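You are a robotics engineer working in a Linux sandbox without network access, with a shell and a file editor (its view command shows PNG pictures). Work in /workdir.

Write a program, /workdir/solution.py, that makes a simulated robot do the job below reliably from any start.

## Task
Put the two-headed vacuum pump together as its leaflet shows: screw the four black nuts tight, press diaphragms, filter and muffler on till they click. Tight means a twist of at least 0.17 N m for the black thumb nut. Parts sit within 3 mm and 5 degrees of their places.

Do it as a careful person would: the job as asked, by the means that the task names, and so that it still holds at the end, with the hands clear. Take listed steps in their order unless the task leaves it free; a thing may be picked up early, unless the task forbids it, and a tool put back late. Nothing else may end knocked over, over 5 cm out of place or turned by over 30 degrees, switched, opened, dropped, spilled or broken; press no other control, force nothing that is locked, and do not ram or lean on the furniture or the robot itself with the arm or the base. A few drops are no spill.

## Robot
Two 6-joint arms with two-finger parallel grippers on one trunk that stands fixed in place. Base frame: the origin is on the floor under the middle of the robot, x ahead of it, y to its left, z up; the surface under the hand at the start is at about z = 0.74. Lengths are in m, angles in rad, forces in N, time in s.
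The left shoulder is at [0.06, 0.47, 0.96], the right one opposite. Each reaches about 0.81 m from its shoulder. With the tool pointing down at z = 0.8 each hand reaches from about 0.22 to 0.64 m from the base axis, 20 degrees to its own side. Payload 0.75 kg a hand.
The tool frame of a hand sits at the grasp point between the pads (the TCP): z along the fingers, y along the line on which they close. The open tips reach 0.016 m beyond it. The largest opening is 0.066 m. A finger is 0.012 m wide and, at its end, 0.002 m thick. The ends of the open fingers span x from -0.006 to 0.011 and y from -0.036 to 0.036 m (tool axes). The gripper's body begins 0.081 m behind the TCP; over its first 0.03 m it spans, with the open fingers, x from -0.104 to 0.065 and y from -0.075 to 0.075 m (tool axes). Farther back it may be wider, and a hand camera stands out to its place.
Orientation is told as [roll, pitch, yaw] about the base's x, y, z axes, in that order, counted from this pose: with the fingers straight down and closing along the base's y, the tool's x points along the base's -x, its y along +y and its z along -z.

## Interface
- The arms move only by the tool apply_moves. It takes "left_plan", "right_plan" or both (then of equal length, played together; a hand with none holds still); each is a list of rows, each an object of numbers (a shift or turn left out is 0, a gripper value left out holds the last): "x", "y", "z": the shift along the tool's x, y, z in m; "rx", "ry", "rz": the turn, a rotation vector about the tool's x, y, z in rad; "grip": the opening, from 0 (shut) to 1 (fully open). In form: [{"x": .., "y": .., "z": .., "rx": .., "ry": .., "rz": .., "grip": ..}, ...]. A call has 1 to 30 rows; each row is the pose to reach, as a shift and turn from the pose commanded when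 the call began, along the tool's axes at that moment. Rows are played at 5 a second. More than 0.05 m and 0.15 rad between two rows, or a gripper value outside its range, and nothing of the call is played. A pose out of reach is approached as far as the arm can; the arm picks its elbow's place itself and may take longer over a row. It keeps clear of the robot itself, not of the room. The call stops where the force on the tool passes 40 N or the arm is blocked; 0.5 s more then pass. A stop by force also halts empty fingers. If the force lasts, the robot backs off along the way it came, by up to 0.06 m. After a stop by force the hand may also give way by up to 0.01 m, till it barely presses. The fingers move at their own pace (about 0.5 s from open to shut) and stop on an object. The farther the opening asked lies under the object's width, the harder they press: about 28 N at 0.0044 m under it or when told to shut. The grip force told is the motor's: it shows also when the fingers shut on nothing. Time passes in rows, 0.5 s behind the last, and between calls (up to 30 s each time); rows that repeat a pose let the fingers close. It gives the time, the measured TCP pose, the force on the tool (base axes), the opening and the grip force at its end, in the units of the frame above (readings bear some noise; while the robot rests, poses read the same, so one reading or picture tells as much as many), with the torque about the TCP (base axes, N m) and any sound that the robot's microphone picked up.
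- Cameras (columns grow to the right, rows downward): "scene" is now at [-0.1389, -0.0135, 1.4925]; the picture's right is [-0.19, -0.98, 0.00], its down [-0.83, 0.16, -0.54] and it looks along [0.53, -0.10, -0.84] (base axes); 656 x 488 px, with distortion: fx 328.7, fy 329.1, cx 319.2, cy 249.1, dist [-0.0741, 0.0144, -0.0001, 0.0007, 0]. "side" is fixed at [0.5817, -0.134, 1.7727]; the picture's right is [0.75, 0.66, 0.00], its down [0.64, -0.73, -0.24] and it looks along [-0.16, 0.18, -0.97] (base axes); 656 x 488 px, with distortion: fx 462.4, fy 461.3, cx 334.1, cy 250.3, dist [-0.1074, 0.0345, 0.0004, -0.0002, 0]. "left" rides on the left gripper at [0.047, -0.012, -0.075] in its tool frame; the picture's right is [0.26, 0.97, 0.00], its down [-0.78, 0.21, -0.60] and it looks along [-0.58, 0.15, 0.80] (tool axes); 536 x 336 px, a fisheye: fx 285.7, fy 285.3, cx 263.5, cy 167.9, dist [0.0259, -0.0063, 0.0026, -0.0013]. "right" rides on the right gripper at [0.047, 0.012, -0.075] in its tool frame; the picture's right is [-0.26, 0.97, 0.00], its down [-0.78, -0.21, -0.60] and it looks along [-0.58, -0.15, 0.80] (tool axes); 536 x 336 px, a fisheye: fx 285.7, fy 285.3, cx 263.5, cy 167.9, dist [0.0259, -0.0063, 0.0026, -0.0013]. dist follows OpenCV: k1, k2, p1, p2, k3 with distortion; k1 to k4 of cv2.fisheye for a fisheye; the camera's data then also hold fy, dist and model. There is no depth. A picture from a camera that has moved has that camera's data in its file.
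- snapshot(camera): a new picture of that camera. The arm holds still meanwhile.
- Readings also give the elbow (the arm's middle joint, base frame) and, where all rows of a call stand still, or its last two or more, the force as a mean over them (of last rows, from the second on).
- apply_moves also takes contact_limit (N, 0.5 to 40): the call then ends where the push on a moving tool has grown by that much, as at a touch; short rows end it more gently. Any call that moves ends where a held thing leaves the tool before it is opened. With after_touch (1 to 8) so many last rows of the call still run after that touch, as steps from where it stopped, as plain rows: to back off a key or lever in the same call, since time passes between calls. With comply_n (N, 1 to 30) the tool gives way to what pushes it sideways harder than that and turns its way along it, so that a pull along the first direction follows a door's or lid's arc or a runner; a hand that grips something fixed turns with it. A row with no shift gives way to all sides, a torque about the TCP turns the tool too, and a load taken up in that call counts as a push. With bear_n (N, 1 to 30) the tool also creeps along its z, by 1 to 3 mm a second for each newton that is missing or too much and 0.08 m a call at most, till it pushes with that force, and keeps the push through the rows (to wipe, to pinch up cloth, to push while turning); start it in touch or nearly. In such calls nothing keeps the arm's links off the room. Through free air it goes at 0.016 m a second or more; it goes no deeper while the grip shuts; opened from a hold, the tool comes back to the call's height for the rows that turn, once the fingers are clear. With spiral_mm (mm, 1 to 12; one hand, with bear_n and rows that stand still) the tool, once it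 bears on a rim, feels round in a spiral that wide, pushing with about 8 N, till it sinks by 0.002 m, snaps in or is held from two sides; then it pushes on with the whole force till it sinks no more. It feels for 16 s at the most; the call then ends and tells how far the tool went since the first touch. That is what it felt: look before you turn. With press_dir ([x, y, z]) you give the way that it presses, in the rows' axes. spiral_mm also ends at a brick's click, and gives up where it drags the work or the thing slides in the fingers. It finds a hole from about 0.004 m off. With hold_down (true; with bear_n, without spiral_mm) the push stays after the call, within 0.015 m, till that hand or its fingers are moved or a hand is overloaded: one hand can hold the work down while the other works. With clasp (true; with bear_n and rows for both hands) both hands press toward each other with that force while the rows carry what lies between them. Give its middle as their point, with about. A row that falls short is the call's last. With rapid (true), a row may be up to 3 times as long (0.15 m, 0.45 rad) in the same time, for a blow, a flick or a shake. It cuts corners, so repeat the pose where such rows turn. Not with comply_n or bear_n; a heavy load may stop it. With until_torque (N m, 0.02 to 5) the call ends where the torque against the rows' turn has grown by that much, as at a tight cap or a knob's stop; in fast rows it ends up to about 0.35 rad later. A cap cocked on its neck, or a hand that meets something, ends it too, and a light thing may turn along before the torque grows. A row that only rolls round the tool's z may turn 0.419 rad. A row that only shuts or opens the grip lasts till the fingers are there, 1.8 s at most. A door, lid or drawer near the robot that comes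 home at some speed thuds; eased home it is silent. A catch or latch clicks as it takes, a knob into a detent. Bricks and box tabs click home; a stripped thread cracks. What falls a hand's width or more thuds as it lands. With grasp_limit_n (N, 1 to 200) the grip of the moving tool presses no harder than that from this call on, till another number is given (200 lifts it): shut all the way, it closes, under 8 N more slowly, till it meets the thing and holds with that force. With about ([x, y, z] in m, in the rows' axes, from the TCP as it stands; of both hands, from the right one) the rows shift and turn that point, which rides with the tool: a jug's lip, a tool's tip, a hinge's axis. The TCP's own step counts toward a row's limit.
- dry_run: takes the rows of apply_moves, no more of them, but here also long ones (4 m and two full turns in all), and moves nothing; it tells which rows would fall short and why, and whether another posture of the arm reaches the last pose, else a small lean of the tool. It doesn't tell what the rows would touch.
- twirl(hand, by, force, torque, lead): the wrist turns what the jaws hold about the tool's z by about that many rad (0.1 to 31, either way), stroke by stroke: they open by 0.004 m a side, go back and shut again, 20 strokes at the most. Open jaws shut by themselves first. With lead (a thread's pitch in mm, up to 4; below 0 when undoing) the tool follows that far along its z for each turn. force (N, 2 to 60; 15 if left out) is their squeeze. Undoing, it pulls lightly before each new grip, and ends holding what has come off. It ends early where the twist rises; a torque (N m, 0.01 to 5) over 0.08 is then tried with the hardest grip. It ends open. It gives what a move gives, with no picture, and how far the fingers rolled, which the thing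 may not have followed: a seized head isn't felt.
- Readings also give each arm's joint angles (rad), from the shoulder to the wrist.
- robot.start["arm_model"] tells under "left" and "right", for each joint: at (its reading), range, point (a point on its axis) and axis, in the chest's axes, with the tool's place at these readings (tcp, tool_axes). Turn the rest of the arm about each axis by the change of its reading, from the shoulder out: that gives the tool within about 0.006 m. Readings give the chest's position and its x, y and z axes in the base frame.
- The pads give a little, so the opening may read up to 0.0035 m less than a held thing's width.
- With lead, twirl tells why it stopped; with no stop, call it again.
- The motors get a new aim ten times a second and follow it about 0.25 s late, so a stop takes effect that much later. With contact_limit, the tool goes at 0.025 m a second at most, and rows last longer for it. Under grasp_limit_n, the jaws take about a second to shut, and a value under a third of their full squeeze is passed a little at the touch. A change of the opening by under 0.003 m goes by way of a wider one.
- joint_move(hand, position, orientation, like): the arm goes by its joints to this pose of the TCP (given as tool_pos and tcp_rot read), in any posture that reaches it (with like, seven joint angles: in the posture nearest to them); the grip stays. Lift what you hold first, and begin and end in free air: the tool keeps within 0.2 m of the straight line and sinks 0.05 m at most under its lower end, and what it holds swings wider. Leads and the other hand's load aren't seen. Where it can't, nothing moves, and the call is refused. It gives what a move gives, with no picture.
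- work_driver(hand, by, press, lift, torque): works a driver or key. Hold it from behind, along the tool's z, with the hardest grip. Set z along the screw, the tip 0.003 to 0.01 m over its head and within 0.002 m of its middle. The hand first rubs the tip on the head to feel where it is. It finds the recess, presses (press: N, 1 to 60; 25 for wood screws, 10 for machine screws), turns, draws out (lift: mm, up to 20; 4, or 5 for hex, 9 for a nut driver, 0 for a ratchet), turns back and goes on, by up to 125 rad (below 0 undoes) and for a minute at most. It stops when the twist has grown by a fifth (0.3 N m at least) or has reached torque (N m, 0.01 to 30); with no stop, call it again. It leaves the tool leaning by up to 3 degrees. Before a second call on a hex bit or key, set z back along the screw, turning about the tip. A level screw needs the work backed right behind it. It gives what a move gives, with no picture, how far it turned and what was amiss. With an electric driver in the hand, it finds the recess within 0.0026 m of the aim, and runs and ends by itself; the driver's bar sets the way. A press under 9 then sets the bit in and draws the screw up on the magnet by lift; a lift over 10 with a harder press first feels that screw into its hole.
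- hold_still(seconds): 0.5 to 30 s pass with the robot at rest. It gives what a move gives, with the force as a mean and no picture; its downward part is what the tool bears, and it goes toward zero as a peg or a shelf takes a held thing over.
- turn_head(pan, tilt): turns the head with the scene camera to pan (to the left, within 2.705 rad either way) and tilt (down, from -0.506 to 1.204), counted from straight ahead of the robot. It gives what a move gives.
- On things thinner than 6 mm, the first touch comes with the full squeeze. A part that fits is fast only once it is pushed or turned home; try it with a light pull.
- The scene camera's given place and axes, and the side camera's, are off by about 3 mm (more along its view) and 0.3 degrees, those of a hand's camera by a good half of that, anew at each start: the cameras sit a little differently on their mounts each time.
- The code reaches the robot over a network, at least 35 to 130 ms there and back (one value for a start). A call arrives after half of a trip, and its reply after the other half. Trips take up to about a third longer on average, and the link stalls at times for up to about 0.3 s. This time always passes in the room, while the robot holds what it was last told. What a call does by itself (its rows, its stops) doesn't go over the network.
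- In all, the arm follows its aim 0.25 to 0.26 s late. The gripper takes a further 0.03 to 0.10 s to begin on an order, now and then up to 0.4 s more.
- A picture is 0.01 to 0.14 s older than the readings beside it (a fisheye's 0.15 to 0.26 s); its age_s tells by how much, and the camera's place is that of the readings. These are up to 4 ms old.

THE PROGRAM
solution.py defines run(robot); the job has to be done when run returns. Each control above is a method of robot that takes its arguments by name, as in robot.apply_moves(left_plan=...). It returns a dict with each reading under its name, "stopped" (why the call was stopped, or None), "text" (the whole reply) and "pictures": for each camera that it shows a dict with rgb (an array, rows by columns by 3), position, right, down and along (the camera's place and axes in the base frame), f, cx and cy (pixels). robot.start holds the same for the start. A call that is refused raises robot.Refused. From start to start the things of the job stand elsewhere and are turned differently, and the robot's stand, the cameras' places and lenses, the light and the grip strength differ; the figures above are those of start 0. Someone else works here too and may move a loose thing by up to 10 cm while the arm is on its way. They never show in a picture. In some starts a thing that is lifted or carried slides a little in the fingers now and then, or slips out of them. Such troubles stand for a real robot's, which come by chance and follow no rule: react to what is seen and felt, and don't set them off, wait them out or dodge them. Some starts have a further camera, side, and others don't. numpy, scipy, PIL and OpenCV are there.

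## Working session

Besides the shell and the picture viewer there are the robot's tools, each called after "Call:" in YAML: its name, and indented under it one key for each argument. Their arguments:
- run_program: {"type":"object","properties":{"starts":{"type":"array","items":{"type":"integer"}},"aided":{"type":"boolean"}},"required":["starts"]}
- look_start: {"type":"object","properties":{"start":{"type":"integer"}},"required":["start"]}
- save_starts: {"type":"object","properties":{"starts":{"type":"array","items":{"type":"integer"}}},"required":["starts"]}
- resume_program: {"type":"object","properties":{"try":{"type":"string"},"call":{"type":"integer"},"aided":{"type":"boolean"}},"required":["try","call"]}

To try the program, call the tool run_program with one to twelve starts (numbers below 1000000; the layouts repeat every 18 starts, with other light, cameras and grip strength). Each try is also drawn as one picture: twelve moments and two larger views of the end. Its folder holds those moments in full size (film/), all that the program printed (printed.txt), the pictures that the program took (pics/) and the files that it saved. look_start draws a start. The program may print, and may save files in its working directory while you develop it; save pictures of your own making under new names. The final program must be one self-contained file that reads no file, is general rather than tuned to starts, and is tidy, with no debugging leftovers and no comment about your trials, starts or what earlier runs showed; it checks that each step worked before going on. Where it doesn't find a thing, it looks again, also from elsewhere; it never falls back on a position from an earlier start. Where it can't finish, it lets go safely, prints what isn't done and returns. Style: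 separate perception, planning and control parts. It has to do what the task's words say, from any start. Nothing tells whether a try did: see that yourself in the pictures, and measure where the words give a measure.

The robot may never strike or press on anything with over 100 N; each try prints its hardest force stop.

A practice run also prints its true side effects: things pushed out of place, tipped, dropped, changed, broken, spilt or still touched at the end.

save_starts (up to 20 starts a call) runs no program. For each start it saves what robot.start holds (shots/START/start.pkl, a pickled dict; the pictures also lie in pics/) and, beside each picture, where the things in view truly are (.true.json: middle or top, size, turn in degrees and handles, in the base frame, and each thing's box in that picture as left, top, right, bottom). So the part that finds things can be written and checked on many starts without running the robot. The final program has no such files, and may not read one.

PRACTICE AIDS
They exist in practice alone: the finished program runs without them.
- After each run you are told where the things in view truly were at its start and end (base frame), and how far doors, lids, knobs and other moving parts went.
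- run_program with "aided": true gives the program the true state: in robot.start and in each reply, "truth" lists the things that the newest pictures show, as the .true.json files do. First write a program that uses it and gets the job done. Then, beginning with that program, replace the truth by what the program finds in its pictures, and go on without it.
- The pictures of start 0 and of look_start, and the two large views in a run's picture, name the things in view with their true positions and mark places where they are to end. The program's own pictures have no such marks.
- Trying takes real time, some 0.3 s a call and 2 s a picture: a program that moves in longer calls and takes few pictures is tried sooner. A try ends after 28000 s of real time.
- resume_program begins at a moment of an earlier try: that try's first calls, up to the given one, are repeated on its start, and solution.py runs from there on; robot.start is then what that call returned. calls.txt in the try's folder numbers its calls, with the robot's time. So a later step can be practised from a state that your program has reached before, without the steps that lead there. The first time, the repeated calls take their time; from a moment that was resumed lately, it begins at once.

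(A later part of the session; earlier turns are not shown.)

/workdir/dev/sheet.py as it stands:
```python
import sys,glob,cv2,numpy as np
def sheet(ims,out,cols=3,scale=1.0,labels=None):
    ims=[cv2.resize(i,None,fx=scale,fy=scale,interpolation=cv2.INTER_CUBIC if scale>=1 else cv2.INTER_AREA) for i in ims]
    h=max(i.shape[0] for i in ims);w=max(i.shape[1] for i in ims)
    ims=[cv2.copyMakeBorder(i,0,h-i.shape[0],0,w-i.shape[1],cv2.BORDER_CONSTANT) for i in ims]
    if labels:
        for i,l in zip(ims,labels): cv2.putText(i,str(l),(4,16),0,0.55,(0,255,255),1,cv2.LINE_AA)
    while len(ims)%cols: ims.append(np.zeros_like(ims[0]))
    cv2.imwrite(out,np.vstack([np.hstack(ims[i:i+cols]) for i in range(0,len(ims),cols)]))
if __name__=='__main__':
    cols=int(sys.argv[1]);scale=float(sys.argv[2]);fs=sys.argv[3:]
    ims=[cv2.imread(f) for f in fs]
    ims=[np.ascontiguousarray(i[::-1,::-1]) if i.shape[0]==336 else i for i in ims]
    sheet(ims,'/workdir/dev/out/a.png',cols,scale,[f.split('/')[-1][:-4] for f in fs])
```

Call:
run_program:
  starts: [124,125,126,127,128,129,130,131,132,133,134,135]
  aided: true

```text
start 124: the program ran to its end; ended at 1383 s after 782 calls; force stops 0; side effects: none; picture: runs/041_start124/film.png
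truly, at the start (base frame, m): valve plate middle [0.561, 0.151, 0.745], turned -87.0 degrees; blue pump head middle [0.547, -0.283, 0.752], turned -91.0 degrees; valve plate middle [0.525, -0.181, 0.745], turned -97.0 degrees; red pump head middle [0.472, 0.253, 0.752], turned -91.0 degrees; link pipe middle [0.431, -0.029, 0.753], turned -67.0 degrees; pump diaphragm middle [0.636, 0.07, 0.747], turned -79.0 degrees; black thumb nut middle [0.476, 0.143, 0.747], turned -100.0 degrees; black thumb nut middle [0.358, 0.088, 0.747], turned -121.0 degrees; pump diaphragm middle [0.666, -0.2, 0.747], turned -90.0 degrees; black thumb nut middle [0.358, -0.062, 0.747], turned -88.0 degrees; black thumb nut middle [0.413, -0.153, 0.747], turned -120.0 degrees; inlet filter middle [0.633, -0.31, 0.76], turned -64.0 degrees; exhaust muffler middle [0.613, 0.261, 0.755], turned -82.0 degrees; pump drive middle [0.54, -0.025, 0.79], turned -90.0 degrees
truly, at the end (base frame, m): valve plate middle [0.54, 0.045, 0.811], turned -90.0 degrees; blue pump head middle [0.541, 0.043, 0.828], turned -90.0 degrees; valve plate middle [0.54, -0.095, 0.811], turned -90.0 degrees; red pump head middle [0.539, -0.096, 0.828], turned -89.0 degrees; link pipe middle [0.54, -0.026, 0.841], turned -91.0 degrees; pump diaphragm middle [0.54, 0.044, 0.808], turned -89.0 degrees; black thumb nut middle [0.58, 0.044, 0.835], turned -110.0 degrees; black thumb nut middle [0.5, 0.044, 0.835], turned -173.0 degrees; pump diaphragm middle [0.54, -0.096, 0.808], turned -110.0 degrees; black thumb nut middle [0.5, -0.096, 0.835], turned -161.0 degrees; black thumb nut middle [0.58, -0.096, 0.835], turned 159.0 degrees; inlet filter middle [0.542, 0.059, 0.851], turned -72.0 degrees; exhaust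 muffler middle [0.539, -0.112, 0.847], turned -131.0 degrees; ejector silencer middle [0.43, -0.575, 0.754], turned -90.0 degrees; cup stem middle [0.56, -0.445, 0.769], turned 90.0 degrees; cup stem middle [0.56, -0.485, 0.769], turned 90.0 degrees
The pump is put together.
END calls 782 t 1383.2 cpu 110.584508989

start 125: the program ran to its end; ended at 1446 s after 797 calls; force stops 0; side effects: none; picture: runs/041_start125/film.png
truly, at the start (base frame, m): valve plate middle [0.578, 0.137, 0.745], turned -93.0 degrees; blue pump head middle [0.479, -0.288, 0.752], turned -104.0 degrees; valve plate middle [0.541, -0.185, 0.745], turned -99.0 degrees; red pump head middle [0.566, 0.234, 0.752], turned -111.0 degrees; link pipe middle [0.439, -0.014, 0.753], turned -86.0 degrees; pump diaphragm middle [0.674, 0.103, 0.747], turned -85.0 degrees; black thumb nut middle [0.486, 0.118, 0.747], turned -77.0 degrees; black thumb nut middle [0.342, 0.101, 0.747], turned -64.0 degrees; pump diaphragm middle [0.658, -0.18, 0.747], turned -76.0 degrees; black thumb nut middle [0.382, -0.138, 0.747], turned -76.0 degrees; black thumb nut middle [0.384, -0.053, 0.747], turned -63.0 degrees; inlet filter middle [0.583, -0.325, 0.76], turned -114.0 degrees; exhaust muffler middle [0.667, 0.173, 0.755], turned -77.0 degrees; pump drive middle [0.54, -0.025, 0.79], turned -90.0 degrees
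truly, at the end (base frame, m): valve plate middle [0.539, 0.043, 0.811], turned -90.0 degrees; blue pump head middle [0.539, 0.043, 0.828], turned -90.0 degrees; valve plate middle [0.54, -0.096, 0.811], turned 92.0 degrees; red pump head middle [0.54, -0.096, 0.828], turned -88.0 degrees; link pipe middle [0.539, -0.027, 0.841], turned -90.0 degrees; pump diaphragm middle [0.54, 0.044, 0.808], turned -122.0 degrees; black thumb nut middle [0.58, 0.044, 0.835], turned -66.0 degrees; black thumb nut middle [0.5, 0.044, 0.835], turned -128.0 degrees; pump diaphragm middle [0.541, -0.096, 0.808], turned -30.0 degrees; black thumb nut middle [0.581, -0.096, 0.835], turned -166.0 degrees; black thumb nut middle [0.501, -0.096, 0.835], turned -120.0 degrees; inlet filter middle [0.539, 0.059, 0.851], turned -120.0 degrees; exhaust muffler middle [0.54, -0.112, 0.847], turned -93.0 degrees; ejector silencer middle [0.43, -0.575, 0.754], turned -90.0 degrees; cup stem middle [0.56, -0.445, 0.769], turned 90.0 degrees; cup stem middle [0.56, -0.485, 0.769], turned 90.0 degrees
The pump is put together.
END calls 797 t 1446.1 cpu 116.468841156

start 126: the program ran to its end; ended at 1323 s after 761 calls; force stops 3, the hardest at 40 N; side effects: none; picture: runs/041_start126/film.png
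truly, at the start (base frame, m): valve plate middle [0.576, 0.18, 0.745], turned -80.0 degrees; blue pump head middle [0.501, -0.281, 0.752], turned -69.0 degrees; valve plate middle [0.539, -0.185, 0.745], turned -87.0 degrees; red pump head middle [0.451, 0.224, 0.752], turned -92.0 degrees; link pipe middle [0.443, -0.018, 0.753], turned -90.0 degrees; pump diaphragm middle [0.668, 0.145, 0.747], turned -90.0 degrees; black thumb nut middle [0.367, 0.07, 0.747], turned -114.0 degrees; black thumb nut middle [0.449, 0.145, 0.747], turned -57.0 degrees; pump diaphragm middle [0.662, -0.094, 0.747], turned -116.0 degrees; black thumb nut middle [0.361, -0.104, 0.747], turned -77.0 degrees; black thumb nut middle [0.425, -0.155, 0.747], turned -90.0 degrees; inlet filter middle [0.649, -0.21, 0.76], turned -104.0 degrees; exhaust muffler middle [0.664, 0.228, 0.755], turned -58.0 degrees; pump drive middle [0.54, -0.025, 0.79], turned -90.0 degrees
truly, at the end (base frame, m): valve plate middle [0.527, 0.051, 0.811], turned -89.0 degrees; blue pump head middle [0.527, 0.051, 0.828], turned -89.0 degrees; valve plate middle [0.528, -0.088, 0.811], turned -88.0 degrees; red pump head middle [0.528, -0.088, 0.828], turned -88.0 degrees; link pipe middle [0.527, -0.018, 0.841], turned -90.0 degrees; pump diaphragm middle [0.526, 0.052, 0.808], turned -134.0 degrees; black thumb nut middle [0.486, 0.052, 0.835], turned -156.0 degrees; black thumb nut middle [0.566, 0.053, 0.835], turned -55.0 degrees; pump diaphragm middle [0.529, -0.088, 0.808], turned -69.0 degrees; black thumb nut middle [0.489, -0.088, 0.835], turned -123.0 degrees; black thumb nut middle [0.569, -0.087, 0.835], turned -177.0 degrees; inlet filter middle [0.527, 0.067, 0.851], turned -116.0 degrees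; exhaust muffler middle [0.528, -0.104, 0.847], turned -113.0 degrees; ejector silencer middle [0.43, -0.575, 0.754], turned -90.0 degrees; cup stem middle [0.56, -0.445, 0.769], turned 90.0 degrees; cup stem middle [0.56, -0.485, 0.769], turned 90.0 degrees
The pump is put together.
END calls 761 t 1322.8 cpu 114.394813291

start 127: the program ran to its end; ended at 584 s after 333 calls; force stops 0; side effects: none; picture: runs/041_start127/film.png
truly, at the start (base frame, m): valve plate middle [0.532, 0.132, 0.745], turned -92.0 degrees; blue pump head middle [0.51, -0.309, 0.752], turned -103.0 degrees; valve plate middle [0.535, -0.211, 0.745], turned -70.0 degrees; red pump head middle [0.535, 0.236, 0.752], turned -82.0 degrees; link pipe middle [0.405, -0.035, 0.753], turned -84.0 degrees; pump diaphragm middle [0.668, 0.112, 0.747], turned -74.0 degrees; black thumb nut middle [0.366, 0.068, 0.747], turned -98.0 degrees; black thumb nut middle [0.44, 0.154, 0.747], turned -99.0 degrees; pump diaphragm middle [0.65, -0.146, 0.747], turned -109.0 degrees; black thumb nut middle [0.353, -0.056, 0.747], turned -96.0 degrees; black thumb nut middle [0.324, -0.124, 0.747], turned -89.0 degrees; inlet filter middle [0.616, -0.333, 0.76], turned -118.0 degrees; exhaust muffler middle [0.625, 0.211, 0.755], turned -84.0 degrees; pump drive middle [0.54, -0.025, 0.79], turned -90.0 degrees
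truly, at the end (base frame, m): valve plate middle [0.54, 0.045, 0.811], turned -90.0 degrees; blue pump head middle [0.391, -0.041, 0.764], turned -59.0 degrees; valve plate middle [0.539, -0.095, 0.811], turned -90.0 degrees; red pump head middle [0.54, -0.095, 0.828], turned -90.0 degrees; link pipe middle [0.34, -0.051, 0.753], turned -62.0 degrees; pump diaphragm middle [0.54, 0.045, 0.808], turned -112.0 degrees; black thumb nut middle [0.366, 0.068, 0.747], turned -98.0 degrees; black thumb nut middle [0.44, 0.154, 0.747], turned -99.0 degrees; pump diaphragm middle [0.54, -0.095, 0.808], turned -84.0 degrees; black thumb nut middle [0.323, -0.069, 0.747], turned -96.0 degrees; black thumb nut middle [0.324, -0.124, 0.747], turned -89.0 degrees; inlet filter middle [0.616, -0.333, 0.76], turned -118.0 degrees; exhaust muffler middle [0.625, 0.211, 0.755], turned -84.0 degrees; ejector silencer middle [0.43, -0.575, 0.754], turned -90.0 degrees; cup stem middle [0.56, -0.445, 0.769], turned 90.0 degrees; cup stem middle [0.56, -0.485, 0.769], turned 90.0 degrees
Stopped: the blue head could not be fitted.
Not done: blue head, far left nut, near left nut, far right nut, near right nut, link pipe, inlet filter, exhaust muffler.
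END calls 333 t 584.3 cpu 181.130845946

start 128: the program ran to its end; ended at 1274 s after 737 calls; force stops 0; side effects: none; picture: runs/041_start128/film.png
truly, at the start (base frame, m): valve plate middle [0.562, 0.127, 0.745], turned -87.0 degrees; blue pump head middle [0.536, -0.294, 0.752], turned -52.0 degrees; valve plate middle [0.559, -0.191, 0.745], turned -96.0 degrees; red pump head middle [0.555, 0.225, 0.752], turned -102.0 degrees; link pipe middle [0.419, -0.005, 0.753], turned -73.0 degrees; pump diaphragm middle [0.659, 0.138, 0.747], turned -66.0 degrees; black thumb nut middle [0.416, 0.098, 0.747], turned -106.0 degrees; black thumb nut middle [0.327, 0.085, 0.747], turned -85.0 degrees; pump diaphragm middle [0.658, -0.21, 0.747], turned -109.0 degrees; black thumb nut middle [0.35, -0.019, 0.747], turned -127.0 degrees; black thumb nut middle [0.416, -0.23, 0.747], turned -123.0 degrees; inlet filter middle [0.621, -0.306, 0.76], turned -91.0 degrees; exhaust muffler middle [0.699, 0.257, 0.755], turned -116.0 degrees; pump drive middle [0.54, -0.025, 0.79], turned -90.0 degrees
truly, at the end (base frame, m): valve plate middle [0.539, 0.046, 0.811], turned -90.0 degrees; blue pump head middle [0.538, 0.044, 0.828], turned -90.0 degrees; valve plate middle [0.539, -0.095, 0.811], turned -90.0 degrees; red pump head middle [0.538, -0.096, 0.828], turned -89.0 degrees; link pipe middle [0.538, -0.026, 0.841], turned -90.0 degrees; pump diaphragm middle [0.539, 0.045, 0.808], turned -106.0 degrees; black thumb nut middle [0.579, 0.045, 0.835], turned -83.0 degrees; black thumb nut middle [0.499, 0.045, 0.835], turned -85.0 degrees; pump diaphragm middle [0.539, -0.095, 0.808], turned -124.0 degrees; black thumb nut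 middle [0.499, -0.095, 0.835], turned 174.0 degrees; black thumb nut middle [0.579, -0.095, 0.835], turned -99.0 degrees; inlet filter middle [0.538, 0.06, 0.851], turned -19.0 degrees; exhaust muffler middle [0.538, -0.112, 0.847], turned -140.0 degrees; ejector silencer middle [0.43, -0.575, 0.754], turned -90.0 degrees; cup stem middle [0.56, -0.445, 0.769], turned 90.0 degrees; cup stem middle [0.56, -0.485, 0.769], turned 90.0 degrees
The pump is put together.
END calls 737 t 1274.1 cpu 85.111832448

start 129: the program ran to its end; ended at 1388 s after 792 calls; force stops 0; side effects: none; picture: runs/041_start129/film.png
truly, at the start (base frame, m): valve plate middle [0.566, 0.133, 0.745], turned -85.0 degrees; blue pump head middle [0.511, -0.325, 0.752], turned -103.0 degrees; valve plate middle [0.548, -0.225, 0.745], turned -104.0 degrees; red pump head middle [0.455, 0.22, 0.752], turned -86.0 degrees; link pipe middle [0.389, -0.008, 0.753], turned -78.0 degrees; pump diaphragm middle [0.661, 0.103, 0.747], turned -100.0 degrees; black thumb nut middle [0.478, 0.141, 0.747], turned -71.0 degrees; black thumb nut middle [0.376, 0.107, 0.747], turned -123.0 degrees; pump diaphragm middle [0.662, -0.206, 0.747], turned -78.0 degrees; black thumb nut middle [0.444, -0.098, 0.747], turned -70.0 degrees; black thumb nut middle [0.36, -0.14, 0.747], turned -120.0 degrees; inlet filter middle [0.63, -0.326, 0.76], turned -111.0 degrees; exhaust muffler middle [0.632, 0.251, 0.755], turned -84.0 degrees; pump drive middle [0.54, -0.025, 0.79], turned -90.0 degrees
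truly, at the end (base frame, m): valve plate middle [0.539, 0.045, 0.811], turned -90.0 degrees; blue pump head middle [0.539, 0.044, 0.828], turned -89.0 degrees; valve plate middle [0.539, -0.095, 0.811], turned -90.0 degrees; red pump head middle [0.539, -0.096, 0.828], turned -90.0 degrees; link pipe middle [0.539, -0.026, 0.841], turned -90.0 degrees; pump diaphragm middle [0.54, 0.045, 0.808], turned -129.0 degrees; black thumb nut middle [0.58, 0.045, 0.835], turned -54.0 degrees; black thumb nut middle [0.5, 0.045, 0.835], turned -131.0 degrees; pump diaphragm middle [0.54, -0.095, 0.808], turned -31.0 degrees; black thumb nut middle [0.58, -0.095, 0.835], turned -86.0 degrees; black thumb nut middle [0.5, -0.095, 0.835], turned 179.0 degrees; inlet filter middle [0.538, 0.06, 0.851], turned -39.0 degrees; exhaust muffler middle [0.539, -0.112, 0.847], turned -127.0 degrees; ejector silencer middle [0.43, -0.575, 0.754], turned -90.0 degrees; cup stem middle [0.56, -0.445, 0.769], turned 90.0 degrees; cup stem middle [0.56, -0.485, 0.769], turned 90.0 degrees
The pump is put together.
END calls 792 t 1388.3 cpu 97.288957704

start 130: the program ran to its end; ended at 1358 s after 785 calls; force stops 0; side effects: none; picture: runs/041_start130/film.png
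truly, at the start (base frame, m): valve plate middle [0.57, 0.174, 0.745], turned -106.0 degrees; blue pump head middle [0.543, -0.278, 0.752], turned -73.0 degrees; valve plate middle [0.56, -0.182, 0.745], turned -88.0 degrees; red pump head middle [0.438, 0.229, 0.752], turned -86.0 degrees; link pipe middle [0.418, -0.015, 0.753], turned -69.0 degrees; pump diaphragm middle [0.669, 0.166, 0.747], turned -85.0 degrees; black thumb nut middle [0.347, 0.034, 0.747], turned -73.0 degrees; black thumb nut middle [0.467, 0.116, 0.747], turned -69.0 degrees; pump diaphragm middle [0.659, -0.143, 0.747], turned -96.0 degrees; black thumb nut middle [0.436, -0.118, 0.747], turned -87.0 degrees; black thumb nut middle [0.377, -0.131, 0.747], turned -116.0 degrees; inlet filter middle [0.639, -0.254, 0.76], turned -68.0 degrees; exhaust muffler middle [0.681, 0.259, 0.755], turned -81.0 degrees; pump drive middle [0.54, -0.025, 0.79], turned -90.0 degrees
truly, at the end (base frame, m): valve plate middle [0.539, 0.044, 0.811], turned -90.0 degrees; blue pump head middle [0.538, 0.044, 0.828], turned -90.0 degrees; valve plate middle [0.537, -0.096, 0.811], turned -90.0 degrees; red pump head middle [0.537, -0.096, 0.828], turned -90.0 degrees; link pipe middle [0.537, -0.027, 0.841], turned -90.0 degrees; pump diaphragm middle [0.539, 0.045, 0.808], turned -127.0 degrees; black thumb nut middle [0.499, 0.045, 0.835], turned -97.0 degrees; black thumb nut middle [0.579, 0.045, 0.835], turned -62.0 degrees; pump diaphragm middle [0.538, -0.095, 0.808], turned -70.0 degrees; black thumb nut middle [0.578, -0.095, 0.835], turned -104.0 degrees; black thumb nut middle [0.498, -0.095, 0.835], turned -165.0 degrees; inlet filter middle [0.538, 0.06, 0.851], turned -72.0 degrees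; exhaust muffler middle [0.537, -0.112, 0.847], turned -150.0 degrees; ejector silencer middle [0.43, -0.575, 0.754], turned -90.0 degrees; cup stem middle [0.56, -0.445, 0.769], turned 90.0 degrees; cup stem middle [0.56, -0.485, 0.769], turned 90.0 degrees
The pump is put together.
END calls 785 t 1357.7 cpu 99.339652617

start 131: the program ran to its end; ended at 1359 s after 807 calls; force stops 0; side effects: none; picture: runs/041_start131/film.png
truly, at the start (base frame, m): valve plate middle [0.536, 0.14, 0.745], turned -85.0 degrees; blue pump head middle [0.433, -0.279, 0.752], turned -80.0 degrees; valve plate middle [0.527, -0.176, 0.745], turned -92.0 degrees; red pump head middle [0.535, 0.225, 0.752], turned -102.0 degrees; link pipe middle [0.421, -0.041, 0.753], turned -99.0 degrees; pump diaphragm middle [0.628, 0.142, 0.747], turned -87.0 degrees; black thumb nut middle [0.372, 0.085, 0.747], turned -59.0 degrees; black thumb nut middle [0.43, 0.108, 0.747], turned -87.0 degrees; pump diaphragm middle [0.578, -0.283, 0.747], turned -107.0 degrees; black thumb nut middle [0.347, -0.022, 0.747], turned -113.0 degrees; black thumb nut middle [0.372, -0.153, 0.747], turned -111.0 degrees; inlet filter middle [0.549, -0.344, 0.76], turned -87.0 degrees; exhaust muffler middle [0.668, 0.212, 0.755], turned -89.0 degrees; pump drive middle [0.54, -0.025, 0.79], turned -90.0 degrees
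truly, at the end (base frame, m): valve plate middle [0.54, 0.043, 0.811], turned -89.0 degrees; blue pump head middle [0.539, 0.043, 0.828], turned -88.0 degrees; valve plate middle [0.543, -0.096, 0.811], turned -89.0 degrees; red pump head middle [0.541, -0.097, 0.828], turned -88.0 degrees; link pipe middle [0.54, -0.027, 0.841], turned -89.0 degrees; pump diaphragm middle [0.54, 0.043, 0.808], turned -126.0 degrees; black thumb nut middle [0.5, 0.043, 0.835], turned -124.0 degrees; black thumb nut middle [0.58, 0.044, 0.835], turned -68.0 degrees; pump diaphragm middle [0.542, -0.097, 0.808], turned -92.0 degrees; black thumb nut middle [0.502, -0.097, 0.835], turned 131.0 degrees; black thumb nut middle [0.582, -0.096, 0.835], turned 162.0 degrees; inlet filter middle [0.539, 0.059, 0.851], turned -23.0 degrees; exhaust muffler middle [0.542, -0.113, 0.847], turned -120.0 degrees; ejector silencer middle [0.43, -0.575, 0.754], turned -90.0 degrees; cup stem middle [0.56, -0.445, 0.769], turned 90.0 degrees; cup stem middle [0.56, -0.485, 0.769], turned 90.0 degrees
The pump is put together.
END calls 807 t 1359.1 cpu 120.120055426

start 132: the program ran to its end; ended at 1363 s after 774 calls; force stops 0; side effects: none; picture: runs/041_start132/film.png
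truly, at the start (base frame, m): valve plate middle [0.561, 0.147, 0.745], turned -93.0 degrees; blue pump head middle [0.494, -0.297, 0.752], turned -113.0 degrees; valve plate middle [0.581, -0.201, 0.745], turned -90.0 degrees; red pump head middle [0.511, 0.236, 0.752], turned -106.0 degrees; link pipe middle [0.431, -0.011, 0.753], turned -87.0 degrees; pump diaphragm middle [0.607, 0.218, 0.747], turned -90.0 degrees; black thumb nut middle [0.381, 0.047, 0.747], turned -78.0 degrees; black thumb nut middle [0.366, 0.115, 0.747], turned -63.0 degrees; pump diaphragm middle [0.668, -0.195, 0.747], turned -90.0 degrees; black thumb nut middle [0.378, -0.032, 0.747], turned -110.0 degrees; black thumb nut middle [0.368, -0.106, 0.747], turned -96.0 degrees; inlet filter middle [0.608, -0.278, 0.76], turned -99.0 degrees; exhaust muffler middle [0.669, 0.203, 0.755], turned -59.0 degrees; pump drive middle [0.54, -0.025, 0.79], turned -90.0 degrees
truly, at the end (base frame, m): valve plate middle [0.539, 0.044, 0.811], turned -90.0 degrees; blue pump head middle [0.538, 0.044, 0.828], turned -90.0 degrees; valve plate middle [0.537, -0.094, 0.811], turned -90.0 degrees; red pump head middle [0.536, -0.095, 0.828], turned -89.0 degrees; link pipe middle [0.536, -0.026, 0.841], turned -91.0 degrees; pump diaphragm middle [0.538, 0.045, 0.808], turned -92.0 degrees; black thumb nut middle [0.498, 0.045, 0.835], turned -154.0 degrees; black thumb nut middle [0.578, 0.044, 0.835], turned -146.0 degrees; pump diaphragm middle [0.537, -0.095, 0.808], turned -43.0 degrees; black thumb nut middle [0.497, -0.095, 0.835], turned -166.0 degrees; black thumb nut middle [0.577, -0.096, 0.835], turned -111.0 degrees; inlet filter middle [0.538, 0.06, 0.851], turned -113.0 degrees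; exhaust muffler middle [0.536, -0.111, 0.847], turned -126.0 degrees; ejector silencer middle [0.43, -0.575, 0.754], turned -90.0 degrees; cup stem middle [0.56, -0.445, 0.769], turned 90.0 degrees; cup stem middle [0.56, -0.485, 0.769], turned 90.0 degrees
The pump is put together.
END calls 774 t 1362.8 cpu 100.122220611

start 133: the program ran to its end; ended at 1548 s after 876 calls; force stops 0; side effects: none; picture: runs/041_start133/film.png
truly, at the start (base frame, m): valve plate middle [0.537, 0.142, 0.745], turned -103.0 degrees; blue pump head middle [0.55, -0.31, 0.752], turned -84.0 degrees; valve plate middle [0.559, -0.2, 0.745], turned -107.0 degrees; red pump head middle [0.559, 0.242, 0.752], turned -97.0 degrees; link pipe middle [0.403, -0.024, 0.753], turned -114.0 degrees; pump diaphragm middle [0.665, 0.137, 0.747], turned -82.0 degrees; black thumb nut middle [0.393, 0.113, 0.747], turned -75.0 degrees; black thumb nut middle [0.446, 0.192, 0.747], turned -85.0 degrees; pump diaphragm middle [0.669, -0.218, 0.747], turned -84.0 degrees; black thumb nut middle [0.375, -0.139, 0.747], turned -102.0 degrees; black thumb nut middle [0.409, -0.217, 0.747], turned -86.0 degrees; inlet filter middle [0.757, -0.264, 0.76], turned -91.0 degrees; exhaust muffler middle [0.69, 0.221, 0.755], turned -78.0 degrees; pump drive middle [0.54, -0.025, 0.79], turned -90.0 degrees
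truly, at the end (base frame, m): valve plate middle [0.541, 0.043, 0.811], turned -90.0 degrees; blue pump head middle [0.541, 0.043, 0.828], turned -90.0 degrees; valve plate middle [0.54, -0.096, 0.811], turned -89.0 degrees; red pump head middle [0.539, -0.096, 0.828], turned -89.0 degrees; link pipe middle [0.54, -0.026, 0.843], turned -91.0 degrees; pump diaphragm middle [0.54, 0.044, 0.808], turned -127.0 degrees; black thumb nut middle [0.5, 0.044, 0.835], turned 162.0 degrees; black thumb nut middle [0.58, 0.044, 0.835], turned -77.0 degrees; pump diaphragm middle [0.54, -0.096, 0.808], turned -36.0 degrees; black thumb nut middle [0.5, -0.096, 0.835], turned 172.0 degrees; black thumb nut middle [0.58, -0.096, 0.835], turned -179.0 degrees; inlet filter middle [0.541, 0.059, 0.851], turned 26.0 degrees; exhaust muffler middle [0.54, -0.112, 0.847], turned -97.0 degrees; cup stem middle [0.56, -0.445, 0.769], turned 90.0 degrees; ejector silencer middle [0.43, -0.575, 0.754], turned -90.0 degrees; cup stem middle [0.56, -0.485, 0.769], turned 90.0 degrees
The pump is put together.
END calls 876 t 1548.2 cpu 135.588478089

start 134: the program ran to its end; ended at 1391 s after 821 calls; force stops 1, the hardest at 40 N; side effects: none; picture: runs/041_start134/film.png
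truly, at the start (base frame, m): valve plate middle [0.538, 0.134, 0.745], turned -82.0 degrees; blue pump head middle [0.535, -0.285, 0.752], turned -61.0 degrees; valve plate middle [0.556, -0.192, 0.745], turned -89.0 degrees; red pump head middle [0.563, 0.238, 0.752], turned -88.0 degrees; link pipe middle [0.391, -0.061, 0.753], turned -92.0 degrees; pump diaphragm middle [0.633, 0.1, 0.747], turned -93.0 degrees; black thumb nut middle [0.365, 0.061, 0.747], turned -73.0 degrees; black thumb nut middle [0.433, 0.162, 0.747], turned -113.0 degrees; pump diaphragm middle [0.663, -0.191, 0.747], turned -92.0 degrees; black thumb nut middle [0.349, -0.068, 0.747], turned -105.0 degrees; black thumb nut middle [0.412, -0.219, 0.747], turned -58.0 degrees; inlet filter middle [0.639, -0.272, 0.76], turned -106.0 degrees; exhaust muffler middle [0.675, 0.237, 0.755], turned -110.0 degrees; pump drive middle [0.54, -0.025, 0.79], turned -90.0 degrees
truly, at the end (base frame, m): valve plate middle [0.539, 0.044, 0.811], turned -91.0 degrees; blue pump head middle [0.538, 0.043, 0.828], turned -91.0 degrees; valve plate middle [0.536, -0.095, 0.811], turned -91.0 degrees; red pump head middle [0.536, -0.096, 0.828], turned -90.0 degrees; link pipe middle [0.536, -0.027, 0.842], turned -91.0 degrees; pump diaphragm middle [0.539, 0.044, 0.808], turned -128.0 degrees; black thumb nut middle [0.499, 0.044, 0.835], turned -99.0 degrees; black thumb nut middle [0.579, 0.043, 0.835], turned 167.0 degrees; pump diaphragm middle [0.537, -0.096, 0.808], turned -114.0 degrees; black thumb nut middle [0.497, -0.096, 0.835], turned -163.0 degrees; black thumb nut middle [0.577, -0.097, 0.835], turned -38.0 degrees; inlet filter middle [0.538, 0.059, 0.851], turned -35.0 degrees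; exhaust muffler middle [0.536, -0.112, 0.847], turned -179.0 degrees; ejector silencer middle [0.43, -0.575, 0.754], turned -90.0 degrees; cup stem middle [0.56, -0.445, 0.769], turned 90.0 degrees; cup stem middle [0.56, -0.485, 0.769], turned 90.0 degrees
The pump is put together.
END calls 821 t 1391.0 cpu 104.041483391

start 135: the program ran to its end; ended at 1355 s after 745 calls; force stops 0; side effects: none; picture: runs/041_start135/film.png
truly, at the start (base frame, m): valve plate middle [0.55, 0.146, 0.745], turned -85.0 degrees; blue pump head middle [0.52, -0.281, 0.752], turned -89.0 degrees; valve plate middle [0.522, -0.196, 0.745], turned -78.0 degrees; red pump head middle [0.46, 0.23, 0.752], turned -86.0 degrees; link pipe middle [0.394, -0.023, 0.753], turned -69.0 degrees; pump diaphragm middle [0.646, 0.119, 0.747], turned -116.0 degrees; black thumb nut middle [0.437, 0.089, 0.747], turned -89.0 degrees; black thumb nut middle [0.351, 0.084, 0.747], turned -104.0 degrees; pump diaphragm middle [0.649, -0.104, 0.747], turned -76.0 degrees; black thumb nut middle [0.417, -0.122, 0.747], turned -86.0 degrees; black thumb nut middle [0.408, -0.197, 0.747], turned -86.0 degrees; inlet filter middle [0.63, -0.18, 0.76], turned -75.0 degrees; exhaust muffler middle [0.684, 0.234, 0.755], turned -110.0 degrees; pump drive middle [0.54, -0.025, 0.79], turned -90.0 degrees
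truly, at the end (base frame, m): valve plate middle [0.54, 0.044, 0.811], turned -90.0 degrees; blue pump head middle [0.541, 0.044, 0.828], turned -90.0 degrees; valve plate middle [0.54, -0.094, 0.811], turned -90.0 degrees; red pump head middle [0.538, -0.096, 0.828], turned -90.0 degrees; link pipe middle [0.539, -0.026, 0.841], turned -91.0 degrees; pump diaphragm middle [0.54, 0.045, 0.808], turned -157.0 degrees; black thumb nut middle [0.58, 0.044, 0.835], turned -172.0 degrees; black thumb nut middle [0.5, 0.045, 0.835], turned -142.0 degrees; pump diaphragm middle [0.539, -0.095, 0.808], turned -64.0 degrees; black thumb nut middle [0.499, -0.095, 0.835], turned -129.0 degrees; black thumb nut middle [0.579, -0.096, 0.835], turned 179.0 degrees; inlet filter middle [0.541, 0.06, 0.851], turned -94.0 degrees; exhaust muffler middle [0.538, -0.112, 0.847], turned -178.0 degrees; ejector silencer middle [0.43, -0.575, 0.754], turned -90.0 degrees; cup stem middle [0.56, -0.445, 0.769], turned 90.0 degrees; cup stem middle [0.56, -0.485, 0.769], turned 90.0 degrees
The pump is put together.
END calls 745 t 1355.0 cpu 86.699028845
```

```bash
cd /workdir; cat /tmp/t18.txt; awk '/blue head: blue/{f=1} f' runs/041_start127/log.txt | cut -c1-230 | head -90
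```

```text
['diapL9', 'relay-pipeR16', 'SHIFT[-35.  15.]', 'RAKE-pipeR17[ 631. -115.]', 'diapR8', 'platR2', 'platL3', 'relay-headL13', 'headR5', 'relay-headR22', 'headL3', 'nutL3', 'nutL1', 'nutR2', 'nutR1', 'pipeR5', 'filtR8', 'relay-muffL9', 'muffR0'] 77.91106820106506
['diapL9', 'RAKE-pipeR36[626. -68.]', 'SHIFT[-30.  15.]', 'diapR21', 'platR2', 'platL3', 'relay-headL9', 'headR2', 'relay-headR10', 'headL3', 'nutL3', 'nutL1', 'nutR3', 'nutR1', 'SHIFT[ 0. 15.]', 'relay-pipeR17', 'pipeR10', 'relay-filtR9', 'filtL1', 'relay-muffL10', 'muffR1'] 105.89900040626526
== CHECKPOINT 192 t260.4 cpu39 wall497 blue head: blue pump head from [ 513. -308.] R cost 14 tilt 8 hold 0 to [325.   0. 740.]
 look v0196 t273.9 r B0.75 jump [ 0.3 -0.   1.3 -0.  -0.1 -0. ] 
    PLACE head 234 0.92 0.80 0.98 1.00
 look v0198 t275.4 r B0.75 jump [ 0.2 -0.1 -0.2 -0.   0.  -0. ] 
    PLACE head 291 0.89 0.78 0.97 1.00
 look v0201 t277.7 r B0.75 jump [ 0.1  0.   0.1 -0.   0.   0. ] 
    PLACE head 310 0.88 0.79 0.98 1.00
 look v0205 t281.7 r B0.75 jump [-0.1 -0.  -0.3  0.   0.1  0. ] head302:0.9 | grip [ 4.5 -0.2 18.8] at [ -32.3 -285.5   13.4   -0.1    0.4  -13.7] 
 look v0209 t288.9 r B0.75 jump [ 0.4  0.3 -0.5 -0.1 -0.1  0.2] head302:0.8 | grip [ 4.4 -0.2 18.8] at [-217.2   21.9   13.8   -0.1    0.2   50.6] TRUE [-217.   22.   13.] yaw 51 tilt 0 h26
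    press c211 0.0 [-218.4   23.1    0.8] F [-2. -4.  4.]
 look v0214 t294.5 r B0.79 jump [-0.3 -0.1 -0.6  0.   0.1  0. ] 
== CHECKPOINT 214 t294.5 cpu41 wall547 blue head: blue pump head from [326.   2.] L cost 7 tilt 24 hold 0 to [545.  47. 816.]
 look v0219 t304.9 l B0.75 jump [ 0.4 -0.  -0.1 -0.2 -0.3  0.1] 
    PLACE head 230 0.90 0.68 0.99 1.00
 look v0221 t306.4 l B0.87 jump [ 0.1  0.1 -0.1 -0.1  0.  -0. ] 
    PLACE head 292 0.87 0.74 0.97 1.00
 look v0225 t309.7 l B0.83 jump [-0.   0.1 -0.3 -0.1 -0.   0. ] 
    PLACE head 315 0.84 0.76 0.98 1.00
 look v0230 t314.7 l B0.75 jump [-0.1 -0.1 -0.   0.  -0.  -0. ] head291:0.9 | grip [ 6.1  0.3 18.6] at [-220.8   25.1   10.3    0.4    0.2   50.8] TRUE [-220.   25.   10.] yaw 51 tilt 0 h26
   ! call 232 t=320.5 stopped in row 10 (left hand): the held thing left the tool; the commanded pose is now the measured one ['stopped in row 10 (left hand): the held thing left the tool; the commanded pose is now the measured on
blue head: the blue pump head slipped out of the fingers; trying again.
 look v0235 t323.4 l B0.90 jump [ 0.3 -0.5 -0.6  0.1 -0.   0. ] 
  ANCHOR c236 l adriftTrue miss [-0.1  0.6 -8.2] st0.357
 overlook v0238 [(' drive', 545.0, -23.0), (' plate', 544.0, -93.0), (' plate', 545.0, 47.0), ('p head', 544.0, -93.0), ('phragm', 546.0, 48.0), ('phragm', 544.0, -94.0), ('filter', 618.0, -332.0), ('uffler', 630.0, 214.0), ('mb n
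== CHECKPOINT 238 t328.0 cpu56 wall615 blue head: blue pump head from [396. -42.] R cost 12 tilt 8 hold 0 to [400. -40. 740.]
 look v0241 t345.9 r B0.76 jump [ 0.1 -0.2 -0.7 -0.   0.1  0. ] head245:0.3
    PLACE head 245 0.34 0.83 0.89 0.77
blue head: the blue pump head is no longer where it was; trying again.
 look v0244 t348.8 r B0.85 jump [ 0.   0.2 -0.3 -0.1 -0.1  0.1] 
 overlook v0247 [(' drive', 545.0, -23.0), (' plate', 544.0, -93.0), (' plate', 545.0, 47.0), ('p head', 544.0, -93.0), ('phragm', 546.0, 48.0), ('phragm', 544.0, -94.0), ('filter', 618.0, -332.0), ('uffler', 630.0, 214.0), ('mb n
== CHECKPOINT 247 t353.7 cpu70 wall658 blue head: blue pump head from [396. -42.] R cost 12 tilt 8 hold 0 to [400. -40. 740.]
 look v0250 t371.1 r B0.77 jump [ 0.1 -0.7 -1.  -0.2  0.2 -0. ] head245:0.3
    PLACE head 245 0.33 0.81 0.89 0.78
blue head: the blue pump head is no longer where it was; trying again.
 look v0253 t374.0 r B0.83 jump [ 0.1  0.4  0.   0.1 -0.1  0.1] 
 overlook v0256 [(' drive', 545.0, -23.0), (' plate', 544.0, -93.0), (' plate', 545.0, 47.0), ('p head', 544.0, -93.0), ('phragm', 545.0, 48.0), ('phragm', 544.0, -94.0), ('filter', 617.0, -332.0), ('uffler', 630.0, 214.0), ('mb n
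== CHECKPOINT 256 t379.0 cpu85 wall699 blue head: blue pump head from [396. -42.] R cost 12 tilt 8 hold 0 to [400. -40. 740.]
 look v0259 t396.8 r B0.76 jump [-0.  -0.1 -0.3  0.   0.   0.1] head244:0.3
    PLACE head 244 0.35 0.83 0.88 0.77
blue head: the blue pump head is no longer where it was; trying again.
 look v0262 t399.6 r B0.84 jump [ 0.  -0.  -0.5 -0.  -0.  -0. ] 
 overlook v0265 [(' drive', 545.0, -23.0), (' plate', 544.0, -93.0), (' plate', 545.0, 47.0), ('p head', 544.0, -93.0), ('phragm', 546.0, 48.0), ('phragm', 544.0, -94.0), ('filter', 617.0, -332.0), ('uffler', 629.0, 213.0), ('mb n
== CHECKPOINT 265 t404.6 cpu98 wall738 blue head: blue pump head from [396. -42.] R cost 12 tilt 8 hold 0 to [400. -40. 740.]
 look v0268 t421.9 r B0.77 jump [ 0.2 -0.2 -0.4  0.   0.  -0. ] head240:0.3
    PLACE head 240 0.35 0.83 0.88 0.78
blue head: the blue pump head is no longer where it was; trying again.
 look v0271 t424.9 r B0.84 jump [-0.1  0.  -0.4 -0.1 -0.   0. ] 
 overlook v0274 [(' drive', 545.0, -23.0), (' plate', 544.0, -93.0), (' plate', 545.0, 47.0), ('p head', 544.0, -93.0), ('phragm', 545.0, 48.0), ('phragm', 544.0, -94.0), ('filter', 616.0, -332.0), ('uffler', 629.0, 214.0), ('mb n
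== CHECKPOINT 274 t429.8 cpu112 wall778 blue head: blue pump head from [396. -43.] R cost 12 tilt 8 hold 0 to [400. -40. 740.]
 look v0277 t446.9 r B0.77 jump [ 0.1 -0.1 -0.2  0.  -0.   0.1] head237:0.3
    PLACE head 237 0.33 0.80 0.89 0.78
blue head: the blue pump head is no longer where it was; trying again.
 look v0280 t449.7 r B0.84 jump [ 0.  -0.1 -1.2 -0.2  0.2 -0. ] 
 overlook v0283 [(' drive', 545.0, -23.0), (' plate', 544.0, -93.0), (' plate', 545.0, 47.0), ('p head', 544.0, -93.0), ('phragm', 545.0, 48.0), ('phragm', 544.0, -94.0), ('filter', 616.0, -331.0), ('uffler', 629.0, 213.0), ('mb n
== CHECKPOINT 283 t454.6 cpu125 wall817 blue head: blue pump head from [396. -42.] R cost 12 tilt 8 hold 0 to [400. -40. 740.]
 look v0286 t471.8 r B0.75 jump [-0.1 -0.3 -0.4  0.   0.  -0. ] head244:0.4
    PLACE head 244 0.35 0.81 0.88 0.78
 look v0288 t473.8 r B0.64 jump [ 0.1  0.1 -0.  -0.  -0.1  0. ] driv191:0.6 head260:0.3
    PLACE head 260 0.27 0.81 0.91 0.78
blue head: the blue pump head is no longer where it was; trying again.
 look v0291 t476.6 r B0.82 jump [-0.   0.1 -0.4 -0.   0.1  0. ] 
 overlook v0294 [(' drive', 545.0, -23.0), (' plate', 544.0, -93.0), (' plate', 545.0, 47.0), ('p head', 544.0, -93.0), ('phragm', 545.0, 48.0), ('phragm', 544.0, -94.0), ('filter', 616.0, -331.0), ('uffler', 629.0, 213.0), ('mb n
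== CHECKPOINT 294 t481.8 cpu142 wall862 blue head: blue pump head from [397. -40.] R cost 14 tilt 8 hold 0 to [400. -40. 740.]
 look v0297 t501.7 r B0.80 jump [ 0.4  0.1 -0.5  0.   0.   0. ] head244:0.3
    PLACE head 244 0.34 0.78 0.92 0.80
blue head: the blue pump head is no longer where it was; trying again.
 look v0300 t504.8 r B0.86 jump [-0.3 -0.  -0.1 -0.1 -0.1 -0. ] 
 overlook v0303 [(' drive', 545.0, -23.0), (' plate', 544.0, -93.0), (' plate', 545.0, 47.0), ('p head', 544.0, -93.0), ('phragm', 545.0, 48.0), ('phragm', 544.0, -94.0), ('filter', 615.0, -331.0), ('uffler', 629.0, 213.0), ('mb n
== CHECKPOINT 303 t509.8 cpu151 wall898 blue head: blue pump head from [397. -40.] L cost 20 tilt 8 hold 1 to [340. 140. 740.]
 look v0305 t522.0 l B0.74 jump [-0.7  0.1  0.3 -0.2  0.4 -0.2] plat26:0.6 head239:0.4
    PLACE head 239 0.35 0.77 0.94 0.75
 look v0307 t524.2 l B0.69 jump [-0.4  0.1  0.2  0.  -0.   0. ] driv226:0.6 plat27:0.6 filt46:0.7 head242:0.2
    PLACE head 242 0.20 0.69 0.93 0.75
blue head: the blue pump head is no longer where it was; trying again.
 look v0310 t527.3 l B0.78 jump [-0.  -0.1 -0.5  0.   0.3  0. ] 
 overlook v0313 [(' drive', 545.0, -23.0), (' plate', 544.0, -93.0), (' plate', 545.0, 47.0), ('p head', 544.0, -93.0), ('phragm', 546.0, 48.0), ('phragm', 545.0, -94.0), ('filter', 617.0, -332.0), ('uffler', 629.0, 214.0), ('mb n
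== CHECKPOINT 313 t532.6 cpu162 wall933 blue head: blue pump head from [397. -40.] R cost 14 tilt 8 hold 0 to [400. -40. 740.]
 look v0316 t545.7 r B0.80 jump [ 0.3  0.  -0.4 -0.  -0.  -0.1] head240:0.4
    PLACE head 240 0.35 0.81 0.92 0.82
 look v0318 t547.9 r B0.66 jump [ 0.3  0.1  0.4 -0.1 -0.1 -0. ] driv206:0.6 head294:0.2
    PLACE head 294 0.18 0.80 0.92 0.71
blue head: the blue pump head is no longer where it was; trying again.
 look v0321 t550.7 r B0.84 jump [-0.3 -0.2 -1.5 -0.1  0.3  0. ] 
 overlook v0324 [(' drive', 545.0, -23.0), (' plate', 544.0, -93.0), (' plate', 545.0, 47.0), ('p head', 544.0, -93.0), ('phragm', 546.0, 48.0), ('phragm', 545.0, -94.0), ('filter', 616.0, -331.0), ('uffler', 629.0, 214.0), ('mb n
== CHECKPOINT 324 t555.9 cpu179 wall975 blue head: blue pump head from [397. -40.] R cost 14 tilt 8 hold 0 to [400. -20. 740.]
 look v0327 t576.2 r B0.81 jump [ 0.3  0.2 -0.2  0.1 -0.1 -0. ] head237:0.3
    PLACE head 237 0.34 0.80 0.92 0.80
blue head: the blue pump head is no longer where it was; trying again.
 look v0330 t579.4 r B0.85 jump [ 0.1  0.1 -0.5 -0.   0.   0. ] 
 overlook v0333 [(' drive', 545.0, -23.0), (' plate', 544.0, -93.0), (' plate', 545.0, 47.0), ('p head', 544.0, -93.0), ('phragm', 546.0, 48.0), ('phragm', 544.0, -94.0), ('filter', 616.0, -331.0), ('uffler', 630.0, 214.0), ('mb n
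```

```bash
cd /workdir; for s in 124 125 126 128 129 130 131 132 133 134 135; do echo "== $s"; grep -E "trying again|While letting|PUSH_ON|RAKE|SEEK|thud|pop|crack" runs/041_start$s/log.txt | cut -c1-160; grep -A1 "wring g0" runs/041_start$s/log.txt | grep -v "^--" | awk '/wring g0/{l=$0} /look/{split(l,a,"-> "); printf "%s ", a[2]}'; echo; done
```

```text
== 124
PUSH_ON link pipe [ 0.   -0.05  0.  ]
PUSH_ON -> True
PUSH_ON link pipe [0.   0.05 0.  ]
PUSH_ON -> True
44.0 z86.9 87.0 z88.0 39.0 z88.0 54.0 z88.0 
== 125
35.0 z88.1 96.0 z87.9 36.0 z87.9 36.0 z88.0 
== 126
link pipe: the link pipe is no longer where it was; trying again.
41.0 z88.0 41.0 z88.0 43.0 z88.0 39.0 z88.0 
== 128
34.0 z88.0 32.0 z88.0 31.0 z88.0 30.0 z88.0 
== 129
red head: the red pump head has slid down in the fingers; trying again.
  SEEK 0.44 -> 0.44 [0. 0. 0. 0. 0. 0.]
  SEEK 0.38 -> 0.37 [0. 0. 0. 0. 0. 0.]
PUSH_ON link pipe [ 0.   -0.05  0.  ]
PUSH_ON -> True
PUSH_ON link pipe [0.   0.05 0.  ]
PUSH_ON -> True
30.0 z88.0 45.0 z88.0 30.0 z88.0 46.0 z88.0 
== 130
right diaphragm: the pump diaphragm is no longer where it was; trying again.
36.0 z88.0 35.0 z88.0 33.0 z88.0 34.0 z88.0 
== 131
  SEEK 0.42 -> 0.87 [2.2 4.5 0.  0.  0.  0.2]
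41.0 z88.0 88.0 z88.0 37.0 z87.9 95.0 z88.0 
== 132
38.0 z87.5 86.0 z87.9 40.0 z88.0 35.0 z88.0 
== 133
right valve plate: the valve plate slipped out of the fingers; trying again.
blue head: the blue pump head is no longer where it was; trying again.
42.0 z87.4 97.0 z87.2 44.0 z89.0 79.0 z88.0 
== 134
far right nut: the hand was stopped in tightening a nut; trying again.
  SEEK 0.43 -> 0.44 [0. 0. 0. 0. 0. 0.]
PUSH_ON link pipe [ 0.   -0.05  0.  ]
PUSH_ON -> True
PUSH_ON link pipe [0.   0.05 0.  ]
PUSH_ON -> True
35.0 z88.0 34.0 z87.5 31.0 z88.0 47.0 z87.4 
== 135
47.0 z88.0 35.0 z88.0 48.0 z88.0 33.0 z88.0 
```

```bash
cd /workdir; python3 dev/sheet.py 2 0.75 runs/041_start127/v0235.jpg runs/041_start127/v0241.jpg runs/041_start127/v0288.jpg runs/041_start127/v0238.jpg; sed -n '/call 232/p' runs/041_start127/log.txt; ls runs/041_start127 | head -30; grep -n -A22 "link pipe: link" runs/041_start133/log.txt | cut -c1-220
```

```text
   ! call 232 t=320.5 stopped in row 10 (left hand): the held thing left the tool; the commanded pose is now the measured one ['stopped in row 10 (left hand): the held thing left the tool; the commanded pose is now the measured one']
calls.txt
ck0021.pkl
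ck0046.pkl
ck0072.pkl
ck0096.pkl
ck0118.pkl
ck0146.pkl
ck0166.pkl
ck0192.pkl
ck0214.pkl
ck0238.pkl
ck0247.pkl
ck0256.pkl
ck0265.pkl
ck0274.pkl
ck0283.pkl
ck0294.pkl
ck0303.pkl
ck0313.pkl
ck0324.pkl
film
film.png
lag.pkl
log.txt
pics
printed.txt
solution.py
v0007.jpg
v0009.jpg
v0011.jpg
409:== CHECKPOINT 722 t1313.2 cpu112 wall2622 link pipe: link pipe from [395. -25.] R cost 15 tilt 8 hold 0 to [385. -20. 740.]
410- look v0725 t1329.7 r B0.64 jump [-1.1 -0.1  0.4  0.1 -0.   0.1] driv220:0.7
411-    PLACE pipe 160 0.89 0.65 0.97 1.00
412- look v0727 t1331.3 r B0.60 jump [-0.2  0.1  0.   0.1 -0.   0.1] driv173:0.6
413-    PLACE pipe 179 0.78 0.61 0.96 1.00
414- look v0731 t1334.7 r B0.65 jump [-0.2  0.   0.   0.  -0.   0. ] driv158:0.6
415-    PLACE pipe 187 0.73 0.62 0.98 1.00
416- look v0736 t1339.2 r B0.59 jump [ 0.  0. -0. -0. -0.  0.] driv134:0.5 pipe101:0.9 | grip [ 4.7 -0.2 26.8] at [-138.9    1.1   13.4    0.6    0.7  155.7] TRUE [-137.    0.   14.] yaw -24 tilt 0 h27
417- look v0740 t1343.1 r B0.73 jump [ 1.   0.1  0.5 -0.1 -0.1  0.1] pipe101:0.9 | grip [ 4.7 -0.3 26.7] at [-146.5    6.4   15.4   -0.2   -0.9 -179.9] TRUE [-147.    6.   16.] yaw 0 tilt 0 h26
418-    press c742 0.0 [-148.3    9.    -0. ] F [-0. -0.  5.]
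419- look v0745 t1349.3 r B0.58 jump [ 0.2  0.  -0.3  0.1  0.  -0. ] driv113:0.5
420:== CHECKPOINT 745 t1349.3 cpu113 wall2661 link pipe: link pipe from [385. -19.] R cost 9 tilt 40 hold 0 to [533. -26. 828.]
421- look v0749 t1353.9 r B0.54 jump [ 0.5  0.8  0.7  0.  -0.4  0.1] driv156:0.5
422-    PLACE pipe 149 0.91 0.46 0.96 1.00
423- look v0751 t1355.6 r B0.63 jump [-0.2 -0.1 -0.   0.   0.1  0. ] driv86:0.6
424-    PLACE pipe 214 0.76 0.57 0.96 1.00
425- look v0754 t1357.9 r B0.57 jump [-0.  -0.2  0.4  0.1  0.1  0.1] driv60:0.5 pipe257:0.6
426-    PLACE pipe 257 0.63 0.63 0.98 1.00
427- look v0758 t1361.7 r B0.61 jump [ 0.2 -0.2  0.   0.  -0.  -0.1] driv134:0.6 pipe148:0.8 | grip [13.7 -0.1 25.4] at [-146.9    9.3   17.2   -0.6   -0.4  179.7] TRUE [-147.    9.   17.] yaw 0 tilt 1 h27
428- look v0762 t1367.1 r B0.74 jump [-0.   0.   0.6 -0.1 -0.1  0.1] plat49:0.0 pipe147:0.6 | grip [13.8 -0.1 25.3] at [  0.6   0.9 116.6  -0.3   0.5 179.9] TRUE [  1.   1. 116.] yaw 0 tilt 1 h26
429- look v0764 t1369.2 r B0.71 jump [ 0.1  0.2  0.  -0.1 -0.1 -0. ] plat57:0.0 pipe148:0.6 | grip [13.8 -0.1 25.2] at [   0.4    1.3  101.3    0.3   -0.3 -179.9] TRUE [  1.   1. 100.] yaw 0 tilt 1 h27
430-    settle c767 False [ 0.9 -0.7 98.2] F [-5. -2. -8.]
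431-    press c769 3 [-0.4  0.2 95.4] F [-3. -1.  8.]
432-    feel_round c770 0.0015 [ 0.1  0.  94.5] F [-12.  -9.   7.]
433-    feel_round c771 0.003 [-0.4  0.2 92.3] F [8. 5. 7.]
434-    press c774 6 [-0.4  0.2 91.9] F [-11.  -5.  11.]
435-    feel_round c775 0.0015 [ 0.1  0.2 91.3] F [12.  6. 16.]
436-    press c776 1.5 [ 0.2 -0.4 90. ] F [-5. -3.  4.]
437- look v0779 t1403.5 r B0.73 jump [-0.2 -0.2  0.3 -0.  -0.1 -0. ] plat43:0.0 pipe184:0.7 | grip  at [  0.8  -0.2  88.4   0.3   0.1 179.8] TRUE [ 1.  0. 88.] yaw -1 tilt 2 h29
438-== CHECKPOINT 779 t1403.5 cpu116 wall2756 secure link pipe
439-== CHECKPOINT 779 t1403.5 cpu120 wall2760 inlet filter: inlet filter from [ 753. -267.] R cost 24 tilt 48 hold 0 to [355.   0. 740.]
440- look v0782 t1414.2 r B0.75 jump [-0.  -0.4 -1.6  0.   0.2 -0. ] 
441-    PLACE filter 152 0.86 0.88 0.95 1.00
442- look v0784 t1415.8 r B0.75 jump [ 0.1  0.  -0.8  0.  -0.1  0. ] 
```

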